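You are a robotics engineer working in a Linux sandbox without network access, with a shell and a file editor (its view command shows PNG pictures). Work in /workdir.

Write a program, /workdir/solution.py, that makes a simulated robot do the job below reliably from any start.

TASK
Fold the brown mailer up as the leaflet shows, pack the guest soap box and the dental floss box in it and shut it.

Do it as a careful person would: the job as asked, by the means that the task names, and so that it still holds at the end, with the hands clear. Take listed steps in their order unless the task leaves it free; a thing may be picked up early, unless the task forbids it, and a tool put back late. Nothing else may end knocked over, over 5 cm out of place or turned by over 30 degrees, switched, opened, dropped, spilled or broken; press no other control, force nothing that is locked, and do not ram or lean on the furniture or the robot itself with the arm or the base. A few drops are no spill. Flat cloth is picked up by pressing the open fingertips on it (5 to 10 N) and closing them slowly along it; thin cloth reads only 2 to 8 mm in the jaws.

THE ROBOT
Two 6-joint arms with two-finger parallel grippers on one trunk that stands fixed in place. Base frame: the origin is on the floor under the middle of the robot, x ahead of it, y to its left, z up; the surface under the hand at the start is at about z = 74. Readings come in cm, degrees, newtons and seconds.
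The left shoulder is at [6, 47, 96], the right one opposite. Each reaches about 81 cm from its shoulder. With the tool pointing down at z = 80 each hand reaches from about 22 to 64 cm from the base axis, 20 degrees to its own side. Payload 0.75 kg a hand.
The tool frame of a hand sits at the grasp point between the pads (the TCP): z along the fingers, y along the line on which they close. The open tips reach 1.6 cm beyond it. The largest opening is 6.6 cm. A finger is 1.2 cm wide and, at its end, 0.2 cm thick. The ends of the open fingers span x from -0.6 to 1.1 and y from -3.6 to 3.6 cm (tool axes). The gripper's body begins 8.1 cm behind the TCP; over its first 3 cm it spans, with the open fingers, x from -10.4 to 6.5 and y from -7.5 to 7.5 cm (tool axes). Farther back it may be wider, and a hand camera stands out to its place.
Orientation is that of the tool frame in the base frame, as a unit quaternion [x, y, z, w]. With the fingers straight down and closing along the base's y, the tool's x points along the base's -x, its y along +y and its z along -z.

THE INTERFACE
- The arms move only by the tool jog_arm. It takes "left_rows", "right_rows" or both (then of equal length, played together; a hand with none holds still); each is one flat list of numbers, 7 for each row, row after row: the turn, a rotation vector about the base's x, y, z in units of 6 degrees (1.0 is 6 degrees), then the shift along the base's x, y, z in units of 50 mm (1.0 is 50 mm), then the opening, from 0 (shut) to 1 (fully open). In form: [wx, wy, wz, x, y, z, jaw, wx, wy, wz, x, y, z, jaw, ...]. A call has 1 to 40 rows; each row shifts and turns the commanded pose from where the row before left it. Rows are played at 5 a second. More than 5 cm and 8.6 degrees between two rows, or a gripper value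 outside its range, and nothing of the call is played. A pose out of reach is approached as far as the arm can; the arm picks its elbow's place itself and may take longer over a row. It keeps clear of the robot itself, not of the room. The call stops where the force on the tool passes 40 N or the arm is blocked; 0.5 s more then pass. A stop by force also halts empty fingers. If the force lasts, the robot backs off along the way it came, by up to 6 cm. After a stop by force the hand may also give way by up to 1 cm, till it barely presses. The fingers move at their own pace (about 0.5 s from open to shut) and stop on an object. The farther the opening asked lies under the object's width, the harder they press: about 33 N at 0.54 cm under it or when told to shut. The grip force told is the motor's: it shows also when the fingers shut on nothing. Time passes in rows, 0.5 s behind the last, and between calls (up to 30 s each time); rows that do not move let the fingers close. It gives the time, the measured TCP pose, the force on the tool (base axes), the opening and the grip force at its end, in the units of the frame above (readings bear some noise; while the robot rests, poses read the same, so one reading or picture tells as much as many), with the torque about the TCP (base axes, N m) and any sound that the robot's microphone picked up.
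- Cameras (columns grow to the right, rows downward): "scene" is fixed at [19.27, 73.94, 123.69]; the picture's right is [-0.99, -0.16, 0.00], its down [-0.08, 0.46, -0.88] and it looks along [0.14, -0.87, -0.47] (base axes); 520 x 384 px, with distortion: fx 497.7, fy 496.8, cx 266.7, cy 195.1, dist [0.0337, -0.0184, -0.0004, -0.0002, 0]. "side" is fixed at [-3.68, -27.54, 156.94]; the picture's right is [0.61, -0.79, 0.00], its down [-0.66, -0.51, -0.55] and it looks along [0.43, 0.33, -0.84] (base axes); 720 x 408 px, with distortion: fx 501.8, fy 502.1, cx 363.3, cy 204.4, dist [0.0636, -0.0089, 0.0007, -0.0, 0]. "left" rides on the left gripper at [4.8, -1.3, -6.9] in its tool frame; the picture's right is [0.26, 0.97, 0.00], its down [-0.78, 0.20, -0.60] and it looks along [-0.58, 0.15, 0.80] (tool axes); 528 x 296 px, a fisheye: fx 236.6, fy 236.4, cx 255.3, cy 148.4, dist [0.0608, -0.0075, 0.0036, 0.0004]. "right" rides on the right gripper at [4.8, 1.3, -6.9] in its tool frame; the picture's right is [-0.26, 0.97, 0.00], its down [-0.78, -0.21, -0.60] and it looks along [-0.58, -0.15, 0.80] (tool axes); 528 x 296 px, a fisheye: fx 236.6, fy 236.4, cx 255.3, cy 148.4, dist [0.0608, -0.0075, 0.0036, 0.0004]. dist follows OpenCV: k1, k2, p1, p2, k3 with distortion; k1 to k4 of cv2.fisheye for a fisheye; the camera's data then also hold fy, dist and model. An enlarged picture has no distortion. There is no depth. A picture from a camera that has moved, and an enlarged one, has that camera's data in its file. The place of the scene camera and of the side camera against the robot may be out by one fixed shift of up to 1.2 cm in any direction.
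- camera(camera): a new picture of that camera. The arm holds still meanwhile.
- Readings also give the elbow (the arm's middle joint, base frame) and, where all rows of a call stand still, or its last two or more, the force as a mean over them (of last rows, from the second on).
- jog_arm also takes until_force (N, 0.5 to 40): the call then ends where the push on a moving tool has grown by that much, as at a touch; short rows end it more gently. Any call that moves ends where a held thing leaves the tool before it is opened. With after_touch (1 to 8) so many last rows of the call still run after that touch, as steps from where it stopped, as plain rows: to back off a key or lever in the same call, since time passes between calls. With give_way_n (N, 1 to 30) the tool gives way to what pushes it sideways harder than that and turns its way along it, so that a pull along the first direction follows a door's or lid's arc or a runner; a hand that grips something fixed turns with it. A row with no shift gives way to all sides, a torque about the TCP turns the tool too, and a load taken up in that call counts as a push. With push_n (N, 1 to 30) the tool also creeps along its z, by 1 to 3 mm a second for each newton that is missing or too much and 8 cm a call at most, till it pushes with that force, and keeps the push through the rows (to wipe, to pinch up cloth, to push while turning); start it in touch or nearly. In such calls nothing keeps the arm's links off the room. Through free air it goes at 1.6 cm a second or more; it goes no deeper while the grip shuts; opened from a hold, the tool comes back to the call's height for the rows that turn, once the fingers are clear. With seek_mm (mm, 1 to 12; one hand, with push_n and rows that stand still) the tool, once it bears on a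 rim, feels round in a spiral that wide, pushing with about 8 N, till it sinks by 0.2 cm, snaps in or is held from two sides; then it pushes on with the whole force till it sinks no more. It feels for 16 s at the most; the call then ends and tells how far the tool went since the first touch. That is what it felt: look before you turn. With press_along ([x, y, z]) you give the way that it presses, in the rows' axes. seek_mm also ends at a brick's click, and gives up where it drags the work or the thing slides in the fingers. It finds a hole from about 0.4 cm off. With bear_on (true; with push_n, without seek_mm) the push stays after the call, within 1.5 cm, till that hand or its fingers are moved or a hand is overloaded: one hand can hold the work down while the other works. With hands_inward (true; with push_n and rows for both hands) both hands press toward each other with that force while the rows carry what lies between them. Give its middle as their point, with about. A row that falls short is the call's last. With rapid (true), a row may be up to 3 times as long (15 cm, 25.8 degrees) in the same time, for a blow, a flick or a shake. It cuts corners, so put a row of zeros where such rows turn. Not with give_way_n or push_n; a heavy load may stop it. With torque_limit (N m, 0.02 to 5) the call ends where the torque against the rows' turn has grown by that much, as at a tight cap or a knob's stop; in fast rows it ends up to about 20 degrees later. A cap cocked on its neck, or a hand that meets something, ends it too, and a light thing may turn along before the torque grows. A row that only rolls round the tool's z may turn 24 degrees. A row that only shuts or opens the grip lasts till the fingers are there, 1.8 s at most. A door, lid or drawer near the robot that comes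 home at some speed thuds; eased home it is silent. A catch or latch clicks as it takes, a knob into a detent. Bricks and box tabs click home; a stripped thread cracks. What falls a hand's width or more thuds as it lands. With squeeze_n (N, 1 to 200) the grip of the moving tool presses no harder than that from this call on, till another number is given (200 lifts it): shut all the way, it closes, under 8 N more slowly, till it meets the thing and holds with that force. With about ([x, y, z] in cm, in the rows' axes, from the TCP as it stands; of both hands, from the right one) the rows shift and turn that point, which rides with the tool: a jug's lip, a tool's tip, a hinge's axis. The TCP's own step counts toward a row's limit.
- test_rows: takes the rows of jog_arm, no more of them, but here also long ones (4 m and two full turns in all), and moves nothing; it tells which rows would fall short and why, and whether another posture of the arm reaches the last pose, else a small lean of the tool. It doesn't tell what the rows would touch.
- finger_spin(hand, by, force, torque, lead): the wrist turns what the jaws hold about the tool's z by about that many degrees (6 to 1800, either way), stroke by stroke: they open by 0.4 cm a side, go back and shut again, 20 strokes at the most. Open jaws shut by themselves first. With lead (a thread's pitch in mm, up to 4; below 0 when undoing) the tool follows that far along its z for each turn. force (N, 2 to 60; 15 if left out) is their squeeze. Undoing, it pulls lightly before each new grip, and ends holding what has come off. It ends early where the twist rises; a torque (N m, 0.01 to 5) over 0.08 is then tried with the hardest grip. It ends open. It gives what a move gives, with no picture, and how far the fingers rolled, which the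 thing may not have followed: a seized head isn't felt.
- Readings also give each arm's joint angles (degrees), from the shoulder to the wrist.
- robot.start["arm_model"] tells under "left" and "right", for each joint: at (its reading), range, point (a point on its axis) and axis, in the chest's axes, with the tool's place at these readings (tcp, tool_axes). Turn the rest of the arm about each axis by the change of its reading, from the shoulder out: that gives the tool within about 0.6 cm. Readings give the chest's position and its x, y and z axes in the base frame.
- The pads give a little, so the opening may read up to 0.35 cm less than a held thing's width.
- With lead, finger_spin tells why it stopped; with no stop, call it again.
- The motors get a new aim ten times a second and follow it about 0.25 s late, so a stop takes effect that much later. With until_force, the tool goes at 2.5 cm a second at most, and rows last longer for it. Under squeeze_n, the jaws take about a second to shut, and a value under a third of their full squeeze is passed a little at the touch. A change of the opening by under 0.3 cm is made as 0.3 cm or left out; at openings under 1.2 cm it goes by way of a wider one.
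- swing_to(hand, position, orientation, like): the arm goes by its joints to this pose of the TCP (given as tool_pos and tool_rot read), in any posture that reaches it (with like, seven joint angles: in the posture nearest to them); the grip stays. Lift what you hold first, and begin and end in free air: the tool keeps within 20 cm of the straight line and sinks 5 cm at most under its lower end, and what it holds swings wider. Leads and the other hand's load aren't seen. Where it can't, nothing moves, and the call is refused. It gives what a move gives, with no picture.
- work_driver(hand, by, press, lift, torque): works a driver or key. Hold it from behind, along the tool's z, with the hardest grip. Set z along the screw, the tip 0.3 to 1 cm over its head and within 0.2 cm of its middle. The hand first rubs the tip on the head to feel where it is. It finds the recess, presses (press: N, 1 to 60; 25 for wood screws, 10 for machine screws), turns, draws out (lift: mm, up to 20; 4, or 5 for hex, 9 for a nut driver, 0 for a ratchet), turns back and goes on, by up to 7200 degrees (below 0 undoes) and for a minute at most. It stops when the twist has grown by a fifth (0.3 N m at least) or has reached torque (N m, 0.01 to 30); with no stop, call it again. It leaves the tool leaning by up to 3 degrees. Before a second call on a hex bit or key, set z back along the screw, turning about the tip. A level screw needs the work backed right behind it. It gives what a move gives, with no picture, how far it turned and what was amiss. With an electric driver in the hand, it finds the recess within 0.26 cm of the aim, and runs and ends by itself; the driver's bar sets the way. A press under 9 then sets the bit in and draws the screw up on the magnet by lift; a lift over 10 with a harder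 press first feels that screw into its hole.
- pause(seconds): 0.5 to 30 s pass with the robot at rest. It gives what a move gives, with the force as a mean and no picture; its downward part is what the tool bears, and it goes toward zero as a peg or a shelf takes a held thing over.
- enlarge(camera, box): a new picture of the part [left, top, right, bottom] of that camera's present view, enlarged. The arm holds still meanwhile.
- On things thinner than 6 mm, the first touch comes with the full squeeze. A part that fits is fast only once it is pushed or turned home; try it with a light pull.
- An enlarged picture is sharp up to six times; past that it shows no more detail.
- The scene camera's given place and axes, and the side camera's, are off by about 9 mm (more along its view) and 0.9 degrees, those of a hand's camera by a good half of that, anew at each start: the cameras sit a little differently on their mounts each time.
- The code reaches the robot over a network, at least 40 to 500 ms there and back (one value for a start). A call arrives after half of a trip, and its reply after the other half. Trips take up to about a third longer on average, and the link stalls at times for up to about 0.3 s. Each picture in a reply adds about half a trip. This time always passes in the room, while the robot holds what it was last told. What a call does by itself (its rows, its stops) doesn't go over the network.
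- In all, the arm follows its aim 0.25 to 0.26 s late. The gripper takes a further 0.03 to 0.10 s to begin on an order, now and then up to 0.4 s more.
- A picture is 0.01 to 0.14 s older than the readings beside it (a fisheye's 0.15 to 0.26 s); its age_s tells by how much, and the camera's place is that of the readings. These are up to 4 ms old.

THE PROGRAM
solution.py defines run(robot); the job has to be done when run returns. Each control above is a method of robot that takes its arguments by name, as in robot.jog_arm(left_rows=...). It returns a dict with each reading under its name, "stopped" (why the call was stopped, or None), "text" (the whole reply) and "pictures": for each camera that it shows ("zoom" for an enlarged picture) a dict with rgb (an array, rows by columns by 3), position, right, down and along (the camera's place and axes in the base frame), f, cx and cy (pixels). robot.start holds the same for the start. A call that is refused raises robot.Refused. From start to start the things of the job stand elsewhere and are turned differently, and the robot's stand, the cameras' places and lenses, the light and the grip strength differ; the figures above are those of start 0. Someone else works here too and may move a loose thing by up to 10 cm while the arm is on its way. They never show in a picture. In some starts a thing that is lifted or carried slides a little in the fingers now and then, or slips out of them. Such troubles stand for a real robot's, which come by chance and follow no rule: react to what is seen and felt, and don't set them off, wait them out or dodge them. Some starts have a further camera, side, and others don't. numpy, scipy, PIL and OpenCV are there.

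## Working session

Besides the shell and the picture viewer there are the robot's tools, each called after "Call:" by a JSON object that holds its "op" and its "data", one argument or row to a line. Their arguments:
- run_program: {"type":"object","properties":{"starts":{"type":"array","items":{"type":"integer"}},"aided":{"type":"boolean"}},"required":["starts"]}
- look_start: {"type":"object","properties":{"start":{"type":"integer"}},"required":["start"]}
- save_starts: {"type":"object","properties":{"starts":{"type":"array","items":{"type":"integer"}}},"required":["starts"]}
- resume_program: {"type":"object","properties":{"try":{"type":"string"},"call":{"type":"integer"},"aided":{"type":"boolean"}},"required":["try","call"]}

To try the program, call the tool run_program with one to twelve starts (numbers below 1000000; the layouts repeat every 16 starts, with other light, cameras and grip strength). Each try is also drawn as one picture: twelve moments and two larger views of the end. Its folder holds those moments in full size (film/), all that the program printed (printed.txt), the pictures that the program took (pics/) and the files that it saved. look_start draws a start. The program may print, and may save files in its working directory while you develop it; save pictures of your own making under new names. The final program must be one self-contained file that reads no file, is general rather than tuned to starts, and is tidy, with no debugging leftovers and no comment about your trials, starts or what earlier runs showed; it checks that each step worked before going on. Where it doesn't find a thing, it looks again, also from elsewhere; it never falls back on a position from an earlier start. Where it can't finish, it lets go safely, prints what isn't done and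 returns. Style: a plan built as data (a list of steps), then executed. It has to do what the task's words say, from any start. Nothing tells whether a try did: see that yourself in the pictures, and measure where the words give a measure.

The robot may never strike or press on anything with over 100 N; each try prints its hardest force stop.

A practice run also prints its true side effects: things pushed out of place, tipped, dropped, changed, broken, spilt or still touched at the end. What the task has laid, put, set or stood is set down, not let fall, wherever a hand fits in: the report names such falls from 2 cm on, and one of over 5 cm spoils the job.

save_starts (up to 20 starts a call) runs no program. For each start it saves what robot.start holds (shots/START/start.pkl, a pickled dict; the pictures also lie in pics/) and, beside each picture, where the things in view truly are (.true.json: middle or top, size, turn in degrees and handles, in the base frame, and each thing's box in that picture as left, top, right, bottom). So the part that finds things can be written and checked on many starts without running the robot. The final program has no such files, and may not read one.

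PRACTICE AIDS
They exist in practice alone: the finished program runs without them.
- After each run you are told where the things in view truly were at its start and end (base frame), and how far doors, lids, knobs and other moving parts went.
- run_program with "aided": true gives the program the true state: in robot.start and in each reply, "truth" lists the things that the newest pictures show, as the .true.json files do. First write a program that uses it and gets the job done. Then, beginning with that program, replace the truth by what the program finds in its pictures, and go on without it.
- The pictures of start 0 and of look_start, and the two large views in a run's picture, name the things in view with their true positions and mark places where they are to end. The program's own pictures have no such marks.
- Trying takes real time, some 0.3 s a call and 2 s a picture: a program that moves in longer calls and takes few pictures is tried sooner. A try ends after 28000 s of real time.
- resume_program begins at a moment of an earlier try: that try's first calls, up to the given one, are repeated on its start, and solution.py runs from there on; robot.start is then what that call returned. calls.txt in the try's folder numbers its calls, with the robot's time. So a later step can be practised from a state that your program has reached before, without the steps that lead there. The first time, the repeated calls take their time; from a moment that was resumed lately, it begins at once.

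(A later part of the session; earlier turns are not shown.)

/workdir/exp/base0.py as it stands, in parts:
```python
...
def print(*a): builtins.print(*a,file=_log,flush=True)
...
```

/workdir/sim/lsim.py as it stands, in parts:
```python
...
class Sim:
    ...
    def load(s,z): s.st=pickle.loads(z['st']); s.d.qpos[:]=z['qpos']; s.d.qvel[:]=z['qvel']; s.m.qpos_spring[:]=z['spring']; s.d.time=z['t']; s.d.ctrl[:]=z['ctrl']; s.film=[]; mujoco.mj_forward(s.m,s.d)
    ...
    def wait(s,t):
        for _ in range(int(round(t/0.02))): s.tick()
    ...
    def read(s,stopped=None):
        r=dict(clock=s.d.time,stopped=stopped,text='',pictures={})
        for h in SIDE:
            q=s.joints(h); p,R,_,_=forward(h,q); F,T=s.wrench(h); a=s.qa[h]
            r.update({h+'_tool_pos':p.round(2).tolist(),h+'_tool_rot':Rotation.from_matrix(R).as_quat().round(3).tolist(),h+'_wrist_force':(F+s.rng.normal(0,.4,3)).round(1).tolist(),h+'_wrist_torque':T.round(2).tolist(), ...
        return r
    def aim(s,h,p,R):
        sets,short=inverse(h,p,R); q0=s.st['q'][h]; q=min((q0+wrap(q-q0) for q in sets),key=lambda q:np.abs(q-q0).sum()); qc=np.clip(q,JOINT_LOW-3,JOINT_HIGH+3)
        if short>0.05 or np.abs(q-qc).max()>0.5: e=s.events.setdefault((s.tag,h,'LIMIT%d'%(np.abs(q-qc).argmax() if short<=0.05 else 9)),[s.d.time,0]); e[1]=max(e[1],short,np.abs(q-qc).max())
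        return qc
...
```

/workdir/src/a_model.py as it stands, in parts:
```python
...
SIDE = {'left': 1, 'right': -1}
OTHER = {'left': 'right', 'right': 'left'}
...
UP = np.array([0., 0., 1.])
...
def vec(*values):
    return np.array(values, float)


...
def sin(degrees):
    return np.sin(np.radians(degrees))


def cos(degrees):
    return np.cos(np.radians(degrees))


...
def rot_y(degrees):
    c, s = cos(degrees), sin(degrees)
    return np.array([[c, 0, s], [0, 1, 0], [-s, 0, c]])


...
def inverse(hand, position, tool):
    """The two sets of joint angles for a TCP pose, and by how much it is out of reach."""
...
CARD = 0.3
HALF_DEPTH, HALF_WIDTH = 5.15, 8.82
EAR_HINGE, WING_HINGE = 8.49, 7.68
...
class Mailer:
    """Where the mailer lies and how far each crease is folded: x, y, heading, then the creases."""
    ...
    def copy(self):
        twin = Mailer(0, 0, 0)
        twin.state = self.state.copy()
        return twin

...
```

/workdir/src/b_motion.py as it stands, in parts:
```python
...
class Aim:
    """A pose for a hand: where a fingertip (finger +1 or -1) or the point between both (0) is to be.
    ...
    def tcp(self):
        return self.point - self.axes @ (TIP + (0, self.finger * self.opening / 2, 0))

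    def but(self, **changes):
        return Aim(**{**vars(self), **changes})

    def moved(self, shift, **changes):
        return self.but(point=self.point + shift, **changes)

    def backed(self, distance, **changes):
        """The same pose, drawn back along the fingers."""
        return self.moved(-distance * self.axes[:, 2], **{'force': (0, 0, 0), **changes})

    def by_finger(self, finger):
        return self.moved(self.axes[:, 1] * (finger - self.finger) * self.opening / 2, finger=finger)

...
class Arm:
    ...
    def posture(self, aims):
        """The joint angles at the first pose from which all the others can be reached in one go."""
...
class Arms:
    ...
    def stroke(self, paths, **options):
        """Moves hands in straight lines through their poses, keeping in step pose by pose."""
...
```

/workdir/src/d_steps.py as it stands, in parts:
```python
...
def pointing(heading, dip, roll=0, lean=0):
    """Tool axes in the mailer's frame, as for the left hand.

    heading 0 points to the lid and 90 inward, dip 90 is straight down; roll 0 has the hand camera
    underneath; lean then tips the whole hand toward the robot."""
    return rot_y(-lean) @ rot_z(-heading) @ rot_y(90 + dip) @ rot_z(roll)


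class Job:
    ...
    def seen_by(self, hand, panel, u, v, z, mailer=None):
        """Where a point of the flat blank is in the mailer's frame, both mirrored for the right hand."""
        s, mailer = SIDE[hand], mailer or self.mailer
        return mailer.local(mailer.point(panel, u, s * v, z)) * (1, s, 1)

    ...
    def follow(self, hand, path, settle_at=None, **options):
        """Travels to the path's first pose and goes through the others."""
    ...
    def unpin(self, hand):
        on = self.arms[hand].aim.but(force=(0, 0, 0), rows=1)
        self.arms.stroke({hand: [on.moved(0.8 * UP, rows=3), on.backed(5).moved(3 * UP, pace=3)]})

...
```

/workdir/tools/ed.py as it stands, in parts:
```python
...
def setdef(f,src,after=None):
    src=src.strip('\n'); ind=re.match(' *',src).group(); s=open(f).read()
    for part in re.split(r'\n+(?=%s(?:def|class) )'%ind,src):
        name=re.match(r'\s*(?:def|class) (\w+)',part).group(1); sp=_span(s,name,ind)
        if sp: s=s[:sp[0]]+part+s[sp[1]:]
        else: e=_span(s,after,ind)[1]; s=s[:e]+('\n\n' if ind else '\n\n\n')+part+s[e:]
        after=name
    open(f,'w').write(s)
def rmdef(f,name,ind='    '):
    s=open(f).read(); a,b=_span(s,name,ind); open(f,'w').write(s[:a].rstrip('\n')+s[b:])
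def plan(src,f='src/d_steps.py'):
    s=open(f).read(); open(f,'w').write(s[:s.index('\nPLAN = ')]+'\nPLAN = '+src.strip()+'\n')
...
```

```bash
cd /workdir && ls runs exp tools && cat exp/e6.py && cat tools/e tools/log.sh
```

```text
exp:
base0.py
e1.py
e2.py
e3.py
e4.py
e5.py
e6.py
fits.pkl
geo.py
kin.py

runs:
002_start12
003_start12
004_start12
005_start12
006_start7
007_start1
008_start1
009_start1
010_start1
011_start1
012_start1
013_start12
013_start23
014_start12

tools:
calfit.py
cam.py
e
ed.py
flatfit.py
log.sh
servo.py
servo2.py
servo3.py
sheet.py
summ.py

import pickle
np.set_printoptions(precision=2,suppress=True,linewidth=200)
_log=open('log.txt','w')
def log(*a): print(*a,file=_log,flush=True)
def tool_axes(hand,az,el,roll):
    s=SIDE[hand]
    return rot_z(-s*az)@rot_y(90+el)@rot_z(s*roll)
def run(robot):
    A=Arms(robot); data=[]; obs=np.array([[200,0,0,1.]])
    def rec(tag):
        for h in SIDE:
            a=A[h]; data.append(dict(tag=tag,h=h,q=a.reading.copy(),want=a.wanted.copy(),sense=a.sense.copy(),trim=a.trim.copy(),F=a.force.copy(),cmd=a.command))
            if h=='left': log(tag,'e',a.pose().point-a.aim.by_finger(0).point,'dq',a.joints-a.wanted,'s',a.sense.round(0).astype(int),'q',a.joints.round(0))
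    def P(x,y,z,az,el,roll,**k): return {h:[Aim((x,s*y,74+z),tool_axes(h,az,el,roll),6.6,**k)] for h,s in SIDE.items()}
    rec('start')
    for a in[(36,14,6,90,70,0),(36,14,5,90,65,90),(34,13,4,90,65,-90),(38,13,5,0,70,170),(40,12,12,90,10,0),(40,12,18,90,10,100),(40,12,18,90,10,-100),(30,12,4,30,75,-60),(40,14,4,90,35,-90)]:
        A.travel(P(*a),obs); rec('trav'); A.settle(*SIDE); rec('sett')
        for d in[(1,0,0),(0,-1,0),(0,0,-1),(-1,0,0),(0,1,0),(0,0,1)]:
            A.stroke({h:[A[h].aim.moved(vec(*d)*(1,SIDE[h],1)*1.2)] for h in SIDE}); rec('step')
    for h in SIDE:
        a=A[h]; p,R=a.command; p=p+(0,0,3)
        r=robot.swing_to(hand=h,position=[float(x) for x in p],orientation=[float(x) for x in Rotation.from_matrix(R).as_quat()]); A.take(r); a.command=(p,R); log(r['clock'],a.tcp-p)
    for d in[(0,0,1),(0,0,1),(0,0,-1),(1,0,0),(-1,0,0)]:
        A.stroke({h:[A[h].aim.moved(vec(*d)*1.2)] for h in SIDE}); rec('swng')
    pickle.dump(data,open('data.pkl','wb'))
#!/bin/bash
cd /workdir; (echo "exec(open('tools/ed.py').read())"; cat) | python3 -
#!/bin/bash
d=$(ls -d /workdir/runs/* | sort -t/ -k4 -n | tail -${1:-1} | head -1); echo $d; cat $d/log.txt | cut -c1-${2:-200}
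```

View /workdir/start0/pics/000_scene.png

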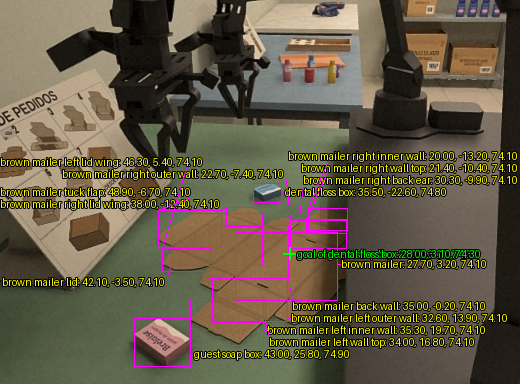

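```bash
cd /workdir && export OMP_NUM_THREADS=1 && tools/e <<'EOF'
setdef(D,'''
    def flick(self, hand, hinge, out, length, posture, angle=50):
        """Lifts a flap off the table by a fingertip pushed on its edge, and lets it spring back part way.

        posture gives the tool's axes for each angle of the flap."""
        def at(radius, degrees, lift=0.0, push=0.0, **more):
            along, axes = vec(*out, 0) * cos(degrees) + UP * sin(degrees), posture(degrees)
            point = vec(*hinge, lift + 0.5 * abs(axes[2, 0])) + radius * along
            return self.aim(hand, point, axes, 5.5, 1, -push * along, **more)

        path = [at(length + 0.9, 0, 3), at(length + 0.8, 0, 0.9), at(length + 0.7, 0, -0.45, rows=3),
                at(length - 0.8, 0, -0.3, rows=4)]
        path += [at(length - 0.1, a, 0, 7 - a / 12, pace=0.4) for a in np.linspace(angle / 6, angle, 6)]
        path += [path[-1].but(rows=5), at(length + 1.2, angle - 15, 0.3)]
        self.follow(hand, path, 1)

    def flick_back(self, hand):
        self.pin(OTHER[hand], -0.5, -5.5, dip=45, force=18)
        self.flick(hand, (HALF_DEPTH, 9.9), (1, 0), 5.5, lambda a: pointing(90, 62, 0, a / 2 - 12), angle=62)
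        self.arms.stroke({hand: [self.arms[hand].aim.moved(self.mailer.axes @ (0, 6 * SIDE[hand], 0), pace=2)]})
        self.unpin(OTHER[hand])
        self.pin(OTHER[hand], -3.4, 7.2, dip=37, force=20)

    def flick_front(self, hand):
        self.pin(OTHER[hand], 1.6, 7.2, dip=37, force=18)
        self.flick(hand, (-HALF_DEPTH, -2.8), (-1, 0), 5.75, lambda a: pointing(0, 70, -90))

    def flick_side(self, hand):
        self.flick(hand, (-2.6, 15), (0, 1), 5.85, lambda a: pointing(90, 72, -90))
''')
rmdef(D,'flick_ear',ind='    '); rmdef(D,'twist_ear',ind='    ')
sub(B,"within=0.17","within=0.25")
sub(B,"self[hand].trim += np.clip(error, -1, 1)","self[hand].trim += 0.7 * np.clip(error, -1, 1)")
sub(D,"[('flick_ear', 'left'), ('twist_ear', 'left'), ","[('flick_back', 'left'), ")
EOF
python3 sim/dev.py 0 0 seeds=8; python3 sim/dev.py 0 0 film=12 view=100,20 half=16
```

```text
1 k0.63 f1.09 c0.39 t0.68 M 33.0 0.0 0 | back=6 lid=-6 lbe=8 0/left_hand/right_hand
2 k0.54 f0.89 c0.55 t0.43 M 32.9 0.1 0 | back=5 lid=-7 lbe=8 0/left_hand/right_hand
3 k0.48 f0.87 c0.55 t0.57 M 33.0 0.0 0 | back=5 lid=-6 lbe=7 0/left_hand/right_hand
4 k0.78 f0.95 c0.59 t0.42 M 32.9 0.1 1 | back=9 lid=-5 lbe=9 0/left_hand/right_hand
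5 k0.73 f1.04 c0.48 t0.49 M 33.0 0.0 0 | back=10 lid=-4 lbe=8 0/left_hand/right_hand
6 k0.64 f0.90 c0.44 t0.51 M 33.0 -0.0 0 | back=5 lid=-6 lbe=9 0/left_hand/right_hand
7 k0.67 f1.07 c0.54 t0.47 M 32.8 0.2 0 | back=8 lid=-5 lbe=9 0/left_hand/right_hand
8 k0.56 f1.10 c0.43 t0.64 M 33.0 0.0 0 | back=4 lid=-6 lbe=9 0/left_hand/right_hand
0 ('flick_back', 'left') t=28 M 33.0 0.1 0 | back=7 lid=-6 lbe=9
     max  back=37 lbe=18
     bottom/Rf 20N@7; Lf/world 10N@14; L back ear/Lf 6N@15; L_hand/R_hand 14N@18
```

View /workdir/view/a.png

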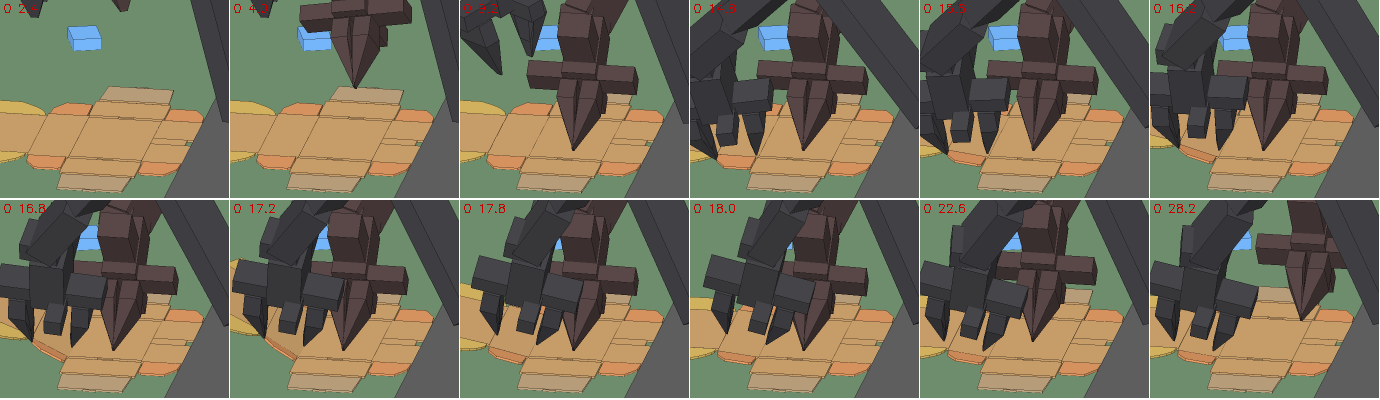

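```bash
cd /workdir && export OMP_NUM_THREADS=1 && tools/e <<'EOF'
sub(D,"self.pin(OTHER[hand], -0.5, -5.5, dip=45, force=18)","self.pin(OTHER[hand], -2, -3, dip=37, force=18)")
EOF
python3 sim/dev.py 0 0 tr=1,13,21
```

```text
0 ('flick_back', 'left') t=29 M 33.0 0.2 0 | back=16 lid=-4 lbe=14
     max  back=52 lbe=27
     bottom/Rf 12N@8; Lf/world 11N@15; L back ear/Lf 6N@16
13.0 (11.73 9.54 2.38) (6.33 9.56 3.43) M 33.1 0.2 -0 |  
13.2 (11.46 9.67 1.14) (6.08 9.69 2.24) M 33.1 0.2 -0 |  
13.4 (11.40 9.70 0.87) (6.02 9.72 1.99) M 33.1 0.2 -0 |  
14.0 (11.48 9.61 0.91) (6.09 9.63 2.02) M 33.1 0.2 -0 |  
14.2 (11.57 9.51 1.14) (6.17 9.51 2.22) M 33.1 0.2 -0 |  
15.0 (11.50 9.64 0.86) (6.11 9.65 1.95) M 33.1 0.2 -0 |  
15.2 (11.37 9.75 0.27) (6.00 9.74 1.40) M 33.1 0.2 -0 |  
15.4 (11.49 9.67 0.27) (6.14 9.68 1.35) M 33.1 0.2 -0 |  
15.6 (11.49 9.67 0.27) (6.11 9.68 1.34) M 33.1 0.2 -0 |  
15.8 (11.44 9.67 0.28) (6.02 9.63 1.32) M 33.1 0.2 -0 |  
16.0 (11.03 9.66 0.28) (5.62 9.63 1.29) M 33.1 0.2 -0 |  
16.2 (10.71 9.64 0.27) (5.27 9.60 1.27) M 33.1 0.2 -0 |  
16.4 (10.70 9.64 0.35) (5.25 9.61 1.29) M 33.1 0.2 -0 |  
16.6 (10.69 9.64 0.56) (5.21 9.64 1.38) M 33.1 0.2 -0 | lid=-3 
16.8 (10.67 9.64 0.82) (5.17 9.64 1.51) M 33.0 0.2 0 | back=4 lid=-5 lbe=4 
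17.0 (10.64 9.64 1.00) (5.13 9.71 1.61) M 33.0 0.2 0 | back=6 lid=-5 lbe=6 
17.2 (10.60 9.64 1.29) (5.07 9.69 1.77) M 33.0 0.2 0 | back=9 lid=-5 lbe=7 
17.4 (10.50 9.65 1.72) (4.97 9.70 2.04) M 33.0 0.2 0 | back=13 lid=-5 lbe=8 
17.6 (10.42 9.65 2.00) (4.89 9.69 2.16) M 33.0 0.2 0 | back=15 lid=-5 lbe=9 
17.8 (10.34 9.64 2.25) (4.80 9.64 2.21) M 33.0 0.2 0 | back=18 lid=-5 lbe=11 
18.0 (10.21 9.63 2.57) (4.68 9.61 2.38) M 33.0 0.2 0 | back=21 lid=-5 lbe=13 
18.2 (10.07 9.63 2.84) (4.55 9.65 2.49) M 33.0 0.2 0 | back=23 lid=-5 lbe=13 
18.4 (9.89 9.63 3.16) (4.39 9.67 2.63) M 33.0 0.2 0 | back=27 lid=-5 lbe=14 
18.6 (9.69 9.62 3.48) (4.21 9.68 2.74) M 33.0 0.2 0 | back=30 lid=-5 lbe=16 
18.8 (9.47 9.62 3.77) (4.02 9.65 2.88) M 33.0 0.2 0 | back=34 lid=-5 lbe=17 
19.0 (9.37 9.61 3.91) (3.94 9.59 2.85) M 33.0 0.2 0 | back=35 lid=-5 lbe=18 
19.2 (9.09 9.61 4.21) (3.71 9.62 2.94) M 33.0 0.2 0 | back=39 lid=-5 lbe=19 
19.4 (8.85 9.61 4.44) (3.51 9.65 3.05) M 33.0 0.2 0 | back=42 lid=-5 lbe=20 
19.6 (8.58 9.59 4.68) (3.28 9.60 3.15) M 33.0 0.2 0 | back=45 lid=-5 lbe=23 
19.8 (8.34 9.56 4.88) (3.08 9.55 3.19) M 33.0 0.2 0 | back=47 lid=-5 lbe=25 
20.0 (8.01 9.56 5.09) (2.81 9.58 3.24) M 33.0 0.2 0 | back=51 lid=-5 lbe=26 
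20.2 (7.93 9.56 5.13) (2.75 9.59 3.25) M 33.0 0.2 0 | back=52 lid=-5 lbe=27 
20.6 (7.93 9.57 5.13) (2.75 9.60 3.24) M 33.0 0.2 0 | back=51 lid=-5 lbe=27 
20.8 (7.93 9.57 5.14) (2.75 9.60 3.24) M 33.0 0.2 0 | back=51 lid=-5 lbe=27 
21.0 (7.90 9.58 5.15) (2.71 9.62 3.27) M 33.0 0.2 0 | back=52 lid=-5 lbe=27 
```

```bash
cd /workdir && export OMP_NUM_THREADS=1 && python3 sim/dev.py 0 1 seeds=8; python3 sim/dev.py 0 4 
```

```text
1 k0.63 f1.09 c0.39 t0.68 M 32.7 0.1 2 | back=80 lid=13 lbe=15 rw=5 1/right wing/right_hand
2 k0.54 f0.89 c0.55 t0.43 M 32.2 0.5 6 | back=78 lid=4 lbe=15 lw=22 1/left wing/left_hand
3 k0.48 f0.87 c0.55 t0.57 M 32.8 0.1 1 | back=82 lid=12 lbe=14 lw=14 rw=5 1/right wing/right_hand 1/left wing/left_hand
4 k0.78 f0.95 c0.59 t0.42 M 33.0 0.0 1 | back=77 lid=9 lbe=15 1/left wing/left_hand
5 k0.73 f1.04 c0.48 t0.49 M 32.5 0.2 3 | back=80 lid=12 lbe=13 lw=15 rw=4 1/right wing/right_hand
6 k0.64 f0.90 c0.44 t0.51 M 32.6 0.3 3 | back=80 lid=14 lbe=14 lw=16 rw=4 1/right wing/right_hand
7 k0.67 f1.07 c0.54 t0.47 M 32.0 0.4 6 | back=79 lid=3 lbe=14 lw=21 
8 k0.56 f1.10 c0.43 t0.64 M 32.4 0.3 4 | back=81 lid=16 lbe=16 lw=16 rw=4 1/right wing/right_hand
0 ('flick_back', 'left') t=29 M 33.0 0.2 0 | back=16 lid=-4 lbe=14
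     max  back=52 lbe=27
     bottom/Rf 12N@8; Lf/world 11N@15; L back ear/Lf 6N@16
1 ('raise_back', 'left') t=55 M 32.3 0.6 5 | back=79 lid=3 lbe=14 lw=23
     max  back=136 lbe=27 lw=48
     bottom/Rf 12N@29; Lf/world 35N@31; L back ear/Lf 2N@35; L wing/Lf 2N@35; back/Lf 14N@37; L wing/L_hand 3N@37; R wing/Rf 0N@39
2 ('drag', 40.5, 0, 0) t=62 M 40.1 -0.0 0 | back=79 lid=4 lbe=14 lw=23
     max  
     R outer/Rf 10N@58; L outer/Lf 12N@58
3 ('flick_front', 'left') t=83 M 40.6 0.1 -2 | front=23 back=79 lid=4 lbe=14 lw=23
     max  front=44
     bottom/Rf 12N@67; Lf/world 24N@76; front/Lf 6N@77
4 ('raise_front', 'left') t=105 M 41.3 -0.0 -6 | front=81 back=79 lid=4 lbe=14 lw=24
     max  front=139
     bottom/Rf 13N@83; front/Lf 55N@87
```

```bash
cd /workdir && export OMP_NUM_THREADS=1 && python3 sim/dev.py 1 1 film=6 view=90,5,0,30 half=16 t=35,40 at=0,3,9 save=0
```

```text
1 ('raise_back', 'left') t=57 M 32.0 0.7 7 | back=78 lid=3 lbe=14 lw=24
     max  back=135 lbe=29 lw=50
     bottom/Rf 13N@29; Lf/world 29N@31; L back ear/Lf 2N@36; L wing/Lf 2N@37; back/Lf 12N@39; L wing/L_hand 4N@39; R wing/Rf 0N@41
```

View /workdir/view/a.png

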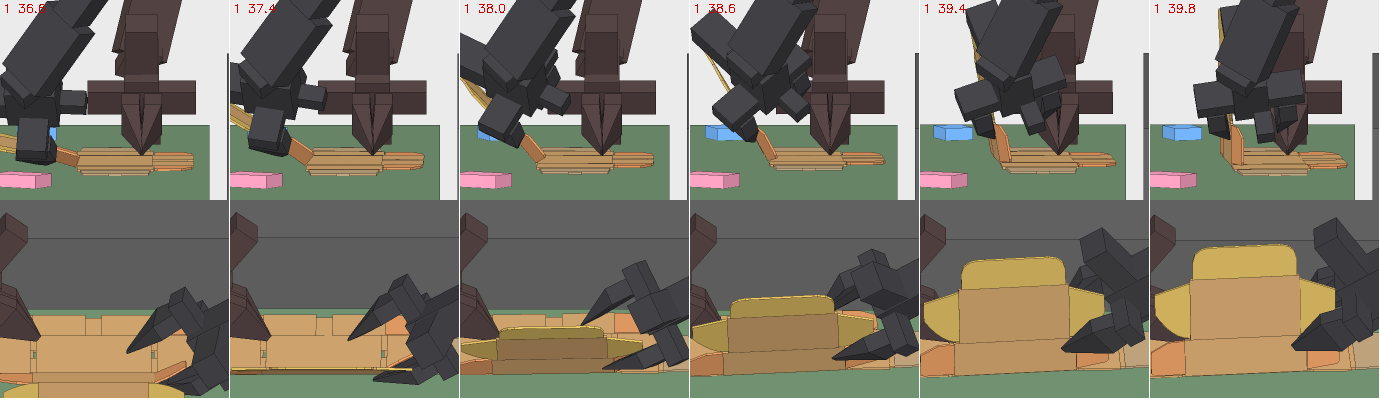

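```bash
cd /workdir && export OMP_NUM_THREADS=1 && tools/e <<'EOF'
setdef(D,'''
    def flick_back(self, hand):
        self.pin(OTHER[hand], -2, -3, dip=37, force=18)
        self.flick(hand, (HALF_DEPTH, 9.9), (1, 0), 5.5, lambda a: pointing(90, 62, 0, a / 2 - 12), angle=62)
        self.arms.stroke({hand: [self.arms[hand].aim.moved(self.mailer.axes @ (1, 8 * SIDE[hand], 0), pace=2)]})
        self.unpin(OTHER[hand])
        self.pin(OTHER[hand], -3.4, 7.2, dip=37, force=24)

    def raise_back(self, hand):
        start = self.mailer['back']

        def at(angle, v=7.4, behind=0.15, **more):
            point = vec(HALF_DEPTH, v, CARD / 2) + rot_y(-angle) @ (4.6, 0, -behind)
            point[2] = max(point[2], 0.6)
            axes = pointing(90, np.interp(angle, (20, 50), (31, 27)), np.interp(angle, (15, 90, 140), (-90, -10, 15)))
            return self.aim(hand, point, axes, 6.6, 1, **more)

        path = [at(0, 16).moved(3 * UP), at(0, 13.5), at(0, 10), at(start + 5, pace=1)]
        path += [at(angle, pace=0.7) for angle in np.linspace(start + 15, 125, 8)]
        path += [at(146, force=(-1, 0, -6), rows=5)]
        self.follow(hand, path, 1)
        self.arms.wait(9)
        self.arms.stroke({hand: [at(angle) for angle in (125, 100, 80, 60)] + [at(60, 17, pace=3)]})
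        self.unpin(OTHER[hand])

    def hold_front(self, hand):
        point = self.seen_by(hand, 'front', -HALF_DEPTH - 3.2, 3.0, CARD / 2)
        grip = self.aim(hand, point, pointing(90, 58, 0, 90 - self.mailer['front']), 3)
        self.follow(hand, [grip.backed(6), grip, grip.but(opening=0, rows=3), grip.but(opening=0, force=-4 * UP, rows=3)], 1)

    def hold_side(self, hand):
        grip = self.aim(hand, (-1.5, EAR_HINGE, 3.2), pointing(90, 88, 90, 14), 3)
        self.follow(hand, [grip.backed(6), grip, grip.but(opening=0, rows=3), grip.but(opening=0, force=-4 * UP, rows=3)], 1)

    def let_go(self, hand):
        grip = self.arms[hand].aim.but(force=(0, 0, 0), opening=3, rows=2)
        self.arms.stroke({hand: [grip, grip.backed(6, pace=3)]})

    def roll_side(self, hand):
        shape = self.mailer.copy()

        def at(outer, roll, swing, opening=0.0, radius=3.6, **more):
            shape[hand + ' outer'], shape[hand + ' top'], shape[hand + ' inner'] = outer, roll * 0.52, roll * 0.48
            point = self.seen_by(hand, hand + ' inner', -0.5, 15.31 + radius, 0, shape)
            point[2] = max(point[2], 0.8)
            axes = pointing(90, 44 + 40 * min(1, 1.3 * swing), 90 * swing, 14 * np.clip(2 * swing - 0.6, 0, 1))
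            return self.aim(hand, point, axes, opening, 1, **{'pace': 1, **more})

        path = [at(0, 0, 0, radius=7.5).moved(3 * UP), at(0, 0, 0, radius=7), at(0, 0, 0, radius=4.4),
                at(10, 28, 0), at(35, 35, 0), at(55, 45, 0.1), at(72, 52, 0.3), at(84, 60, 0.6),
                at(86, 62, 1), at(86, 62, 1, 6.6, rows=3), at(90, 90, 1, 6.6),
                at(90, 110, 1, 6.6), at(90, 130, 1, 6), at(90, 150, 1, 4.5)]
        pinch = self.aim(hand, (-0.5, 8.5, 2), pointing(90, 90, 90, 14), 3.5)
        path += [pinch, pinch.but(opening=0.3, rows=6), pinch.but(opening=0.3, rows=4)]
        self.follow(hand, path)
        self.arms.stroke({hand: [pinch.but(rows=3), pinch.backed(7)]})
''',after='unpin')
plan('''[('flick_back', 'left'), ('raise_back', 'left'), ('drag', 40.5, 0, 0), ('flick_front', 'left'), ('raise_front', 'left'),
        ('pin_middle', 'left'), ('fold_ear', 'right', 'front'), ('fold_ear', 'right', 'back'), ('unpin', 'left'), ('stand_by', 'left'),
        ('pin_middle', 'right'), ('fold_ear', 'left', 'front'), ('fold_ear', 'left', 'back'),
        ('flick_side', 'left'), ('unpin', 'right'), ('hold_front', 'right'), ('roll_side', 'left'), ('let_go', 'right'), ('stand_by', 'right'), ('hold_side', 'left'),
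        ('flick_side', 'right'), ('roll_side', 'right')]''')
EOF
python3 sim/dev.py 0 16
```

```text
0 ('flick_back', 'left') t=30 M 33.1 0.2 0 | back=16 lid=-4 lbe=14
     max  back=52 lbe=27
     bottom/Rf 15N@8; Lf/world 11N@15; L back ear/Lf 6N@16
1 ('raise_back', 'left') t=59 M 32.5 0.5 4 | back=78 lbe=15
     max  back=134 lbe=31
     bottom/Rf 16N@30; L back ear/Lf 2N@38; L wing/Lf 0N@40; back/Lf 8N@40; R wing/Rf 0N@43; L inner/L_hand 7N@43
2 ('drag', 40.5, 0, 0) t=66 M 39.9 0.1 1 | back=77 lbe=15
     max  
     L outer/Lf 12N@62; R outer/Rf 11N@62
3 ('flick_front', 'left') t=89 M 40.5 0.3 -2 | front=21 back=77 lbe=15
     max  front=40
     bottom/Rf 13N@70; Lf/world 6N@83; front/Lf 5N@83
4 ('raise_front', 'left') t=110 M 41.3 0.1 -7 | front=79 back=77 lbe=16
     max  front=137
     bottom/Rf 13N@89; front/Lf 60N@92
5 ('pin_middle', 'left') t=121 M 41.3 0.0 -7 | front=80 back=77 lbe=16
     max  
     bottom/Lf 22N@120
6 ('fold_ear', 'right', 'front') t=138 M 41.3 0.0 -7 | front=79 back=77 lbe=16 rfe=83
     max  front=89 rfe=140
     bottom/Lf 18N@121; R front ear/Rf 13N@124; front/Rf 12N@128; front/Lf 1N@129
7 ('fold_ear', 'right', 'back') t=155 M 41.6 0.2 -5 | front=80 back=76 lbe=16 rbe=83 rfe=83 rw=10
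     max  back=87 rbe=140
     bottom/Lf 20N@138; R back ear/Rf 14N@141; R wing/R_hand 4N@144; back/Rf 10N@144; R wing/Rf 3N@145
8 ('unpin', 'left') t=156 M 41.5 0.3 -5 | front=80 back=76 lbe=16 rbe=83 rfe=83 rw=10
     max  
     bottom/Lf 16N@155
9 ('stand_by', 'left') t=159 M 41.5 0.3 -5 | front=80 back=76 lbe=16 rbe=83 rfe=83 rw=9
     max  
     
10 ('pin_middle', 'right') t=167 M 41.5 0.4 -5 | front=80 back=76 lbe=16 rbe=83 rfe=83 rw=9
     max  
     bottom/Rf 22N@166
11 ('fold_ear', 'left', 'front') t=183 M 41.5 0.4 -5 | front=79 back=77 lbe=16 lfe=83 rbe=82 rfe=82 rw=9
     max  front=89 lfe=140
     bottom/Rf 21N@167; L front ear/Lf 11N@170; front/Lf 10N@174; front/Rf 1N@174
12 ('fold_ear', 'left', 'back') t=200 M 41.6 0.2 -6 | front=80 back=76 lbe=83 lfe=83 lw=12 rbe=82 rfe=82 rw=9
     max  back=92 lbe=140 lw=22
     bottom/Rf 21N@183; L back ear/Lf 22N@186; L wing/L_hand 20N@190; L wing/Lf 18N@190; back/Lf 2N@193
13 ('flick_side', 'left') t=213 M 41.6 0.2 -6 | front=80 back=76 lbe=83 lfe=82 lw=12 lo=22 rbe=82 rfe=82 rw=9
     max  lo=47
     bottom/Rf 21N@200; Lf/world 23N@206; L inner/Lf 7N@207
14 ('unpin', 'right') t=215 M 41.5 0.1 -6 | front=80 back=77 lbe=83 lfe=82 lw=11 lo=22 rbe=82 rfe=82 rw=9
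     max  
     bottom/Rf 17N@213
15 ('hold_front', 'right') t=221 M 41.4 0.1 -5 | front=79 back=77 lbe=82 lfe=82 lw=11 lo=21 rbe=82 rfe=82 rw=8
     max  
     front/Rf 86N@220
16 ('roll_side', 'left') t=240 M 40.9 -0.0 -5 | front=79 back=77 lbe=82 lfe=83 lw=11 lo=25 lt=24 li=22 rbe=82 rfe=82 rw=8
     max  lo=55 lt=48 li=45
     front/Rf 38N@221; L inner/Lf 2N@227; L front ear/Lf 3N@237; L_hand/R_hand 11N@240
```

```bash
cd /workdir && export OMP_NUM_THREADS=1 && python3 sim/dev.py 16 16 film=12 view=180,12 half=16 t=226,241 at=0,8,9 save=0
```

```text
16 ('roll_side', 'left') t=240 M 41.1 0.1 -5 | front=78 back=77 lbe=91 lfe=92 lw=11 lo=17 lt=92 li=68 rbe=82 rfe=82 rw=9
     max  lo=67 lt=122
     front/Rf 30N@221; L inner/Lf 38N@227; L front ear/Lf 7N@236; L_hand/R_hand 8N@240
```

View /workdir/view/a.png

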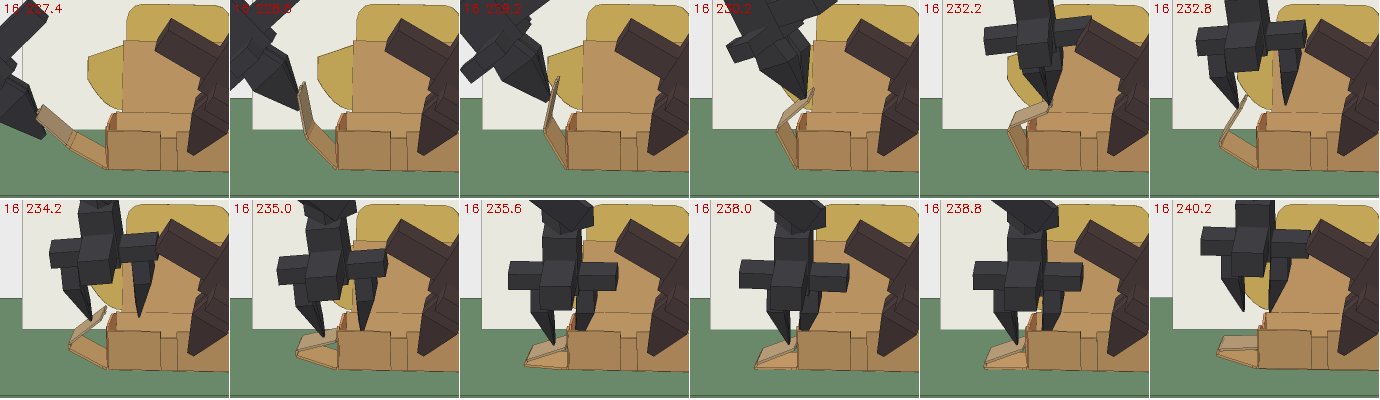

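```bash
cd /workdir && export OMP_NUM_THREADS=1 && tools/e <<'EOF'
setdef(D,'''
    def roll_side(self, hand):
        def at(v, z, dip, opening, **more):
            axes = pointing(90, dip, np.interp(dip, (40, 75), (72, 90)), np.interp(dip, (50, 85), (0, 13)))
            return self.aim(hand, (-0.8, v, z), axes, opening, 1, **{'pace': 1, **more})

        edge = self.seen_by(hand, hand + ' inner', 0, 20.85, 0)
        path = [at(24, 4, 38, 0), at(22.5, np.clip(edge[2] - 1.5, 0.7, 2), 38, 0), at(18, 1.5, 38, 0), at(17.3, 3.4, 38, 1),
                at(15.5, 5.8, 38, 3), at(13, 7.3, 38, 4.4), at(10.5, 7.9, 38, 4.7), at(8.3, 7.8, 38, 4.8),
                at(5.5, 7.8, 42, 5.2), at(4.9, 6.3, 60, 4.7), at(5.2, 4.5, 78, 3.9), at(6, 3, 90, 3)]
        pinch = path[-1].by_finger(-1)
        path += [pinch.but(opening=0.95, rows=6), at(8.35, 3, 90, 0.3, rows=2), at(8.35, 3, 90, 0.3, rows=3)]
        self.follow(hand, path)
        self.arms.stroke({hand: [at(7.2, 3, 90, 2.6, rows=3), at(7.2, 8, 88, 2.6), at(12, 10, 75, 2.6, pace=3)]})
''')
sub(D,"s * 7.5, EAR_HINGE + 3.3, CARD","s * 8.4, EAR_HINGE + 3.2, CARD")
sub(D,"pointing(90, 33), opening","pointing(90, 27), opening")
sub(D,"-HALF_DEPTH - 3.2, 3.0, CARD / 2)","-HALF_DEPTH - 3.4, 3.6, CARD / 2)")
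sub(D,"pointing(90, 58, 0, 90 -","pointing(90, 54, 0, 90 -")
sub(D,"np.interp(angle, (20, 50), (31, 27))","np.interp(angle, (20, 50, 100, 140), (31, 27, 27, 32))")
EOF
python3 sim/dev.py 5 21 | grep -v "max  $"
```

```text
5 ('pin_middle', 'left') t=122 M 41.3 0.0 -7 | front=80 back=77 lbe=16
     bottom/Lf 18N@121
6 ('fold_ear', 'right', 'front') t=139 M 41.3 0.0 -7 | front=79 back=77 lbe=16 rfe=83
     max  front=88 rfe=140
     bottom/Lf 18N@122; R front ear/Rf 12N@125; front/Rf 11N@129
7 ('fold_ear', 'right', 'back') t=155 M 41.5 0.2 -6 | front=80 back=76 lbe=16 rbe=83 rfe=83 rw=3
     max  back=88 rbe=140
     bottom/Lf 21N@139; R back ear/Rf 29N@142; back/Rf 29N@146
8 ('unpin', 'left') t=157 M 41.5 0.3 -6 | front=80 back=76 lbe=16 rbe=83 rfe=83 rw=3
     bottom/Lf 15N@156
9 ('stand_by', 'left') t=160 M 41.5 0.3 -6 | front=80 back=76 lbe=16 rbe=83 rfe=83 rw=3
     
10 ('pin_middle', 'right') t=167 M 41.6 0.4 -6 | front=80 back=77 lbe=16 rbe=83 rfe=82 rw=3
     bottom/Rf 23N@166
11 ('fold_ear', 'left', 'front') t=183 M 41.6 0.4 -6 | front=79 back=77 lbe=16 lfe=83 rbe=83 rfe=82 rw=3
     max  front=88 lfe=140
     bottom/Rf 23N@167; L front ear/Lf 10N@170; front/Rf 6N@172; front/Lf 9N@174
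12 ('fold_ear', 'left', 'back') t=200 M 41.7 0.3 -7 | front=80 back=76 lbe=83 lfe=83 lw=4 rbe=82 rfe=82 rw=3
     max  back=85 lbe=140
     bottom/Rf 19N@184; L back ear/Lf 23N@187; back/Lf 23N@190
13 ('flick_side', 'left') t=214 M 41.7 0.3 -7 | front=80 back=76 lbe=83 lfe=82 lw=4 lt=8 li=19 rbe=82 rfe=82 rw=3
     max  li=36
     bottom/Rf 20N@200; Lf/world 20N@207; L inner/Lf 6N@208
14 ('unpin', 'right') t=215 M 41.5 0.2 -7 | front=80 back=77 lbe=83 lfe=82 lw=4 lt=8 li=19 rbe=82 rfe=82 rw=3
     bottom/Rf 19N@214
15 ('hold_front', 'right') t=223 M 41.0 -0.1 -7 | front=78 back=76 lbe=82 lfe=82 lw=4 lt=7 li=18 rbe=82 rfe=82
     front/Rf 55N@221
16 ('roll_side', 'left') t=242 M 40.5 -0.7 -6 | front=79 back=76 lbe=82 lfe=82 lw=3 lo=53 lt=35 li=62 rbe=82 rfe=82
     max  front=91 lbe=104 lfe=104 lo=93 lt=62 li=116
     front/Rf 58N@223; L inner/Lf 40N@230; L outer/Lf 57N@234; L/LIMIT3 18N@235
17 ('let_go', 'right') t=244 M 40.6 -0.8 -6 | front=79 back=77 lbe=82 lfe=82 lw=3 lo=52 lt=35 li=62 rbe=82 rfe=82
     front/Rf 92N@242
18 ('stand_by', 'right') t=245 M 40.6 -0.8 -6 | front=80 back=77 lbe=82 lfe=82 lw=3 lo=52 lt=35 li=62 rbe=82 rfe=82
     
19 ('hold_side', 'left') t=254 M 40.0 -7.1 -8 | front=81 back=77 lid=3 lbe=82 lfe=82 lw=3 lo=22 lt=12 li=77 rbe=82 rfe=82
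     max  lo=52 lt=63 li=88
     L inner/Lf 45N@250; L front ear/Lf 2N@251; R inner/Rf 0N@253
FAILED Bumped('stopped in row 5 (right hand): the force on the tool passed its limit')
20 ('flick_side', 'right') t=261 M 39.9 -7.6 -8 | front=81 back=77 lbe=82 lfe=82 lw=3 lo=4 lt=18 li=70 rbe=82 rfe=82
     max  lo=21
     L inner/Lf 9N@254; R inner/Rf 0N@256; Rf/world 29N@260; STOP/stopped in row 5 (R hand): t 40N@261
21 ('roll_side', 'right') t=282 M 38.3 -5.2 -7 | front=80 back=76 lbe=82 lfe=82 lw=3 lo=52 lt=24 li=50 rbe=82 rfe=82 rw=3 ro=23 rt=14 ri=13
     max  lo=72 lt=34 li=70
     Rf/world 13N@261; L inner/Lf 84N@261; R inner/Rf 8N@261; R inner/R_hand 2N@274; R top/R_hand 1N@274; R outer/R_hand 1N@275; R/LIMIT3 22N@275; front/L_hand 32N@276; bottom/R_hand 27N@276; L top/Lf 32N@279
```

```bash
cd /workdir && export OMP_NUM_THREADS=1 && cat > /tmp/q.py <<'EOF'
for f in('a_model','b_motion','d_steps'): exec(open(f'/workdir/src/{f}.py').read())
np.set_printoptions(precision=0,suppress=True,linewidth=200)
for X,H in((33,0),(40,0),(40,8),(40,-8)):
  print('X',X,H)
  for v,z,hd,dip,roll,lean in[(23,2,90,38,72,0),(23,2,90,38,50,0),(13,7,90,38,72,0),(5.5,7.8,90,42,72,0),(4.9,6.3,90,60,82,4),(5.2,4.5,90,78,90,10),(6,3,90,90,90,13)]:
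    m=Mailer(X,0,H); a=Aim(m.at(-.8,v,z),m.axes@pointing(hd,dip,roll,lean),4,1); print((v,z,hd,dip,roll,lean),*[q[3:] for q in inverse('left',a.tcp(),a.axes)[0]])
EOF
python3 /tmp/q.py; cat exp/base0.py | head -60; python3 - <<'EOF'
import pickle
d=pickle.load(open('/workdir/runs/013_start12/data.pkl','rb')); print(type(d),len(d)); x=d[1] if isinstance(d,list) else d; print({k:(type(v),getattr(v,'keys',lambda:0)()) for k,v in x.items()} if isinstance(x,dict) else [type(a) for a in x])
EOF
sed -n 1,25p tools/calfit.py
```

```text
X 33 0
(23, 2, 90, 38, 72, 0) [ 97.  51. 118.] [-83. -51. -62.]
(23, 2, 90, 38, 50, 0) [ 98.  50. 140.] [-82. -50. -40.]
(13, 7, 90, 38, 72, 0) [103.  43. 137.] [-77. -43. -43.]
(5.5, 7.8, 90, 42, 72, 0) [ 98.  33. 154.] [-82. -33. -26.]
(4.9, 6.3, 90, 60, 82, 4) [  47.   22. -163.] [-133.  -22.   17.]
(5.2, 4.5, 90, 78, 90, 10) [  -4.   32. -120.] [176. -32.  60.]
(6, 3, 90, 90, 90, 13) [ -17.   44. -107.] [163. -44.  73.]
X 40 0
(23, 2, 90, 38, 72, 0) [ 85.  51. 132.] [-95. -51. -48.]
(23, 2, 90, 38, 50, 0) [ 86.  51. 154.] [-94. -51. -26.]
(13, 7, 90, 38, 72, 0) [ 89.  45. 149.] [-91. -45. -31.]
(5.5, 7.8, 90, 42, 72, 0) [ 82.  37. 166.] [-98. -37. -14.]
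(4.9, 6.3, 90, 60, 82, 4) [  41.   30. -162.] [-139.  -30.   18.]
(5.2, 4.5, 90, 78, 90, 10) [   0.   37. -131.] [-180.  -37.   49.]
(6, 3, 90, 90, 90, 13) [ -14.   48. -117.] [166. -48.  63.]
X 40 8
(23, 2, 90, 38, 72, 0) [104.  49. 121.] [-76. -49. -59.]
(23, 2, 90, 38, 50, 0) [105.  49. 143.] [-75. -49. -37.]
(13, 7, 90, 38, 72, 0) [105.  40. 141.] [-75. -40. -39.]
(5.5, 7.8, 90, 42, 72, 0) [ 95.  30. 161.] [-85. -30. -19.]
(4.9, 6.3, 90, 60, 82, 4) [  38.   23. -151.] [-142.  -23.   29.]
(5.2, 4.5, 90, 78, 90, 10) [  -4.   37. -117.] [176. -37.  63.]
(6, 3, 90, 90, 90, 13) [ -15.   50. -107.] [165. -50.  73.]
X 40 -8
(23, 2, 90, 38, 72, 0) [ 71.  57. 142.] [-109.  -57.  -38.]
(23, 2, 90, 38, 50, 0) [ 71.  56. 164.] [-109.  -56.  -16.]
(13, 7, 90, 38, 72, 0) [ 76.  52. 155.] [-104.  -52.  -25.]
(5.5, 7.8, 90, 42, 72, 0) [ 72.  44. 169.] [-108.  -44.  -11.]
(4.9, 6.3, 90, 60, 82, 4) [  41.   36. -170.] [-139.  -36.   10.]
(5.2, 4.5, 90, 78, 90, 10) [   4.   38. -144.] [-176.  -38.   36.]
(6, 3, 90, 90, 90, 13) [ -13.   46. -127.] [167. -46.  53.]
import numpy as np, cv2, json, pickle
from scipy.spatial.transform import Rotation as Rot
np.set_printoptions(precision=2,suppress=True,linewidth=200)
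def unit(v):
    v=np.asarray(v,float); return v/np.linalg.norm(v)
def project(p,P):
    P=np.asarray(P,float); d=P-np.asarray(p['position'])
    x=d@np.asarray(p['right']); y=d@np.asarray(p['down']); z=d@np.asarray(p['along'])
    m=p.get('model')
    if m=='fisheye':
        r=np.hypot(x,y)+1e-12; th=np.arctan2(r,z); k=p['dist']; t2=th*th
        td=th*(1+t2*(k[0]+t2*(k[1]+t2*(k[2]+t2*k[3])))); a=x/r*td; b=y/r*td
    else:
        z=np.maximum(z,1e-3); a=x/z; b=y/z
        if m=='radial':
            k1,k2,p1,p2,k3=p['dist']; r2=np.minimum(a*a+b*b,1.5); g=1+r2*(k1+r2*(k2+r2*k3))
            a,b=a*g+2*p1*a*b+p2*(r2+2*a*a), b*g+p1*(r2+2*b*b)+2*p2*a*b
    return np.stack([p['f']*a+p['cx'],p.get('fy',p['f'])*b+p['cy']],-1)
def frame(z,y):
    z=unit(z); y=np.asarray(y,float); y=unit(y-z*(y@z)); return np.stack([np.cross(y,z),y,z],1)
class Bot:
    def __init__(s,robot):
        s.robot=robot; s.r=dict(robot.start); s.log=[]
        if 'left_tool_pos' not in s.r: s.r=robot.pause(seconds=0.5)
        s.cmd={}; s.jaw={}
        for h in('left','right'):
            s.sync(h); s.jaw[h]=min(1,max(0,s.r[h+'_grip_width']/6.6))
            if s.jaw[h]<0.06: s.jaw[h]=0
        s.cams={k:{a:b for a,b in v.items()} for k,v in robot.start.get('pictures',{}).items() if k in('scene','side')}
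        s.th={}; s.note(robot.start)
    def note(s,r):
        t=r.get('truth') or []
        if isinstance(t,dict): t=t['things']
        for x in t: s.th[x['name'].replace('brown mailer ','')]=x
        return t
    def pose(s,h): return np.array(s.r[h+'_tool_pos']),Rot.from_quat(s.r[h+'_tool_rot']).as_matrix()
    def sync(s,h): s.cmd[h]=s.pose(h)
    def rows(s,h,way,step,turn):
        p,R=s.cmd[h]; out=[]; j=s.jaw[h]
        for w in way:
            q=p if w[0] is None else np.asarray(w[0],float); Q=R if len(w)<2 or w[1] is None else w[1]
            j1=j if len(w)<3 or w[2] is None else w[2]
            rv=np.degrees(Rot.from_matrix(Q@R.T).as_rotvec())
            n=max(1,int(np.ceil(max(np.linalg.norm(q-p)/step,np.linalg.norm(rv)/turn)-1e-6)))
            if len(w)>3: n=max(n,w[3])
            for i in range(n): out.append([*(rv/n/6),*((q-p)/n/5),j+(j1-j)*(i+1)/n])
            p,R,j=q,Q,j1
        s.cmd[h]=(p,R); s.jaw[h]=j
        return out
    def go(s,left=None,right=None,step=3,turn=8,**kw):
        rows={h:s.rows(h,w,step,turn) for h,w in(('left',left),('right',right)) if w}
        n=max(map(len,rows.values()))
        for h in rows: rows[h]+=[[0]*6+[s.jaw[h]]]*(n-len(rows[h]))
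        for i in range(0,n,40):
            s.r=s.robot.jog_arm(**{h+'_rows':[float(min(1,max(0,x)) if k==6 else x) for r in v[i:i+40] for k,x in enumerate(r)] for h,v in rows.items()},**kw)
            if s.r['stopped']:
                print('  STOP',s.r['stopped'])
                for h in rows: s.sync(h)
                break
        for l in s.r['text'].split('\n'):
<class 'list'> 35
{'tag': (<class 'str'>, 0), 'r': (<class 'dict'>, dict_keys(['stopped', 'text', 'clock', 'left_tool_pos', 'left_tool_rot', 'left_wrist_force', 'left_wrist_torque', 'left_grip_width', 'left_gripper_force', 'left_joint angles', 'left_elbow', 'right_tool_pos', 'right_tool_rot', 'right_wrist_force', 'right_wrist_torque', 'right_grip_width', 'right_gripper_force', 'right_joint angles', 'right_elbow', "left joints allow a turn about the tool's z of", "right joints allow a turn about the tool's z of", 'chest position', 'chest axes'])), 'cmd': (<class 'dict'>, dict_keys(['left', 'right'])), 'pics': (<class 'dict'>, dict_keys(['left', 'right'])), 'M': (<class 'dict'>, dict_keys(['name', 'centre', 'size', 'yaw', 'tilt', 'foot_top_z']))}
import numpy as np,pickle
from scipy.spatial.transform import Rotation as Rot
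from scipy.optimize import least_squares
np.set_printoptions(precision=2,suppress=True,linewidth=200)
exec(open('exp/kin.py').read())
src=open('tools/servo.py').read(); exec(src[src.index('def grav'):src.index('for run')])
res=pickle.load(open('exp/fits.pkl','rb'))
for (run,h),L in res.items():
    L=[l for l in L[:19] if l['rms']<0.3 and l['n']>50]
    for l in L:
        r=l['r']; l['p']=np.array(r[h+'_tool_pos']); l['R']=Rot.from_quat(r[h+'_tool_rot']).as_matrix(); q=ik(h,l['p'],l['R'],joints(r,h)); l['q']=joints(r,h) if q is None else q; l['g']=grav(h,l['q'])
    def model(x,l):
        p0,R0,_,_=fk(h,l['q']); p,R,_,_=fk(h,l['q']+np.radians(x[:6]+np.r_[0,x[15:19],0]*(l['g']-[0,6.5,3,0,0,0])))
        c=p+R@(R0.T@(l['c0']-p0)+x[6:9]); C=R@Rot.from_rotvec(np.radians(x[9:12])).as_matrix()@R0.T@l['C0']
        B=rz(np.radians(x[14])); o=np.array([33,-4,74]); return B@(c-o)+o+[x[12],x[13],0],B@C
    def f(x,sig):
        o=[]
        for l in L:
            c,C=model(x,l); w=Rot.from_matrix(l['C']@C.T).as_rotvec(); o.append(np.r_[l['c']-c+np.cross(w,l['p']-l['c0']),np.degrees(w)*0.3])
        return np.r_[np.ravel(o),x/sig*0.05]
    for name,g in(('offs',1e-4),('grav',1)):
        sig=np.r_[[2]*6,[0.4]*3,[0.5]*3,0.04,0.04,0.3,[g]*4]
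        s=least_squares(f,np.zeros(19),args=(sig,),loss='soft_l1',f_scale=0.1)
        e=s.fun[:-19].reshape(-1,6)/[1,1,1,.3,.3,.3]
        print(run,h[0],name,len(L),'dq',s.x[:6],'cam',s.x[6:12],'M',s.x[14].round(2),'g',s.x[15:],'rms',e.std(0))
```

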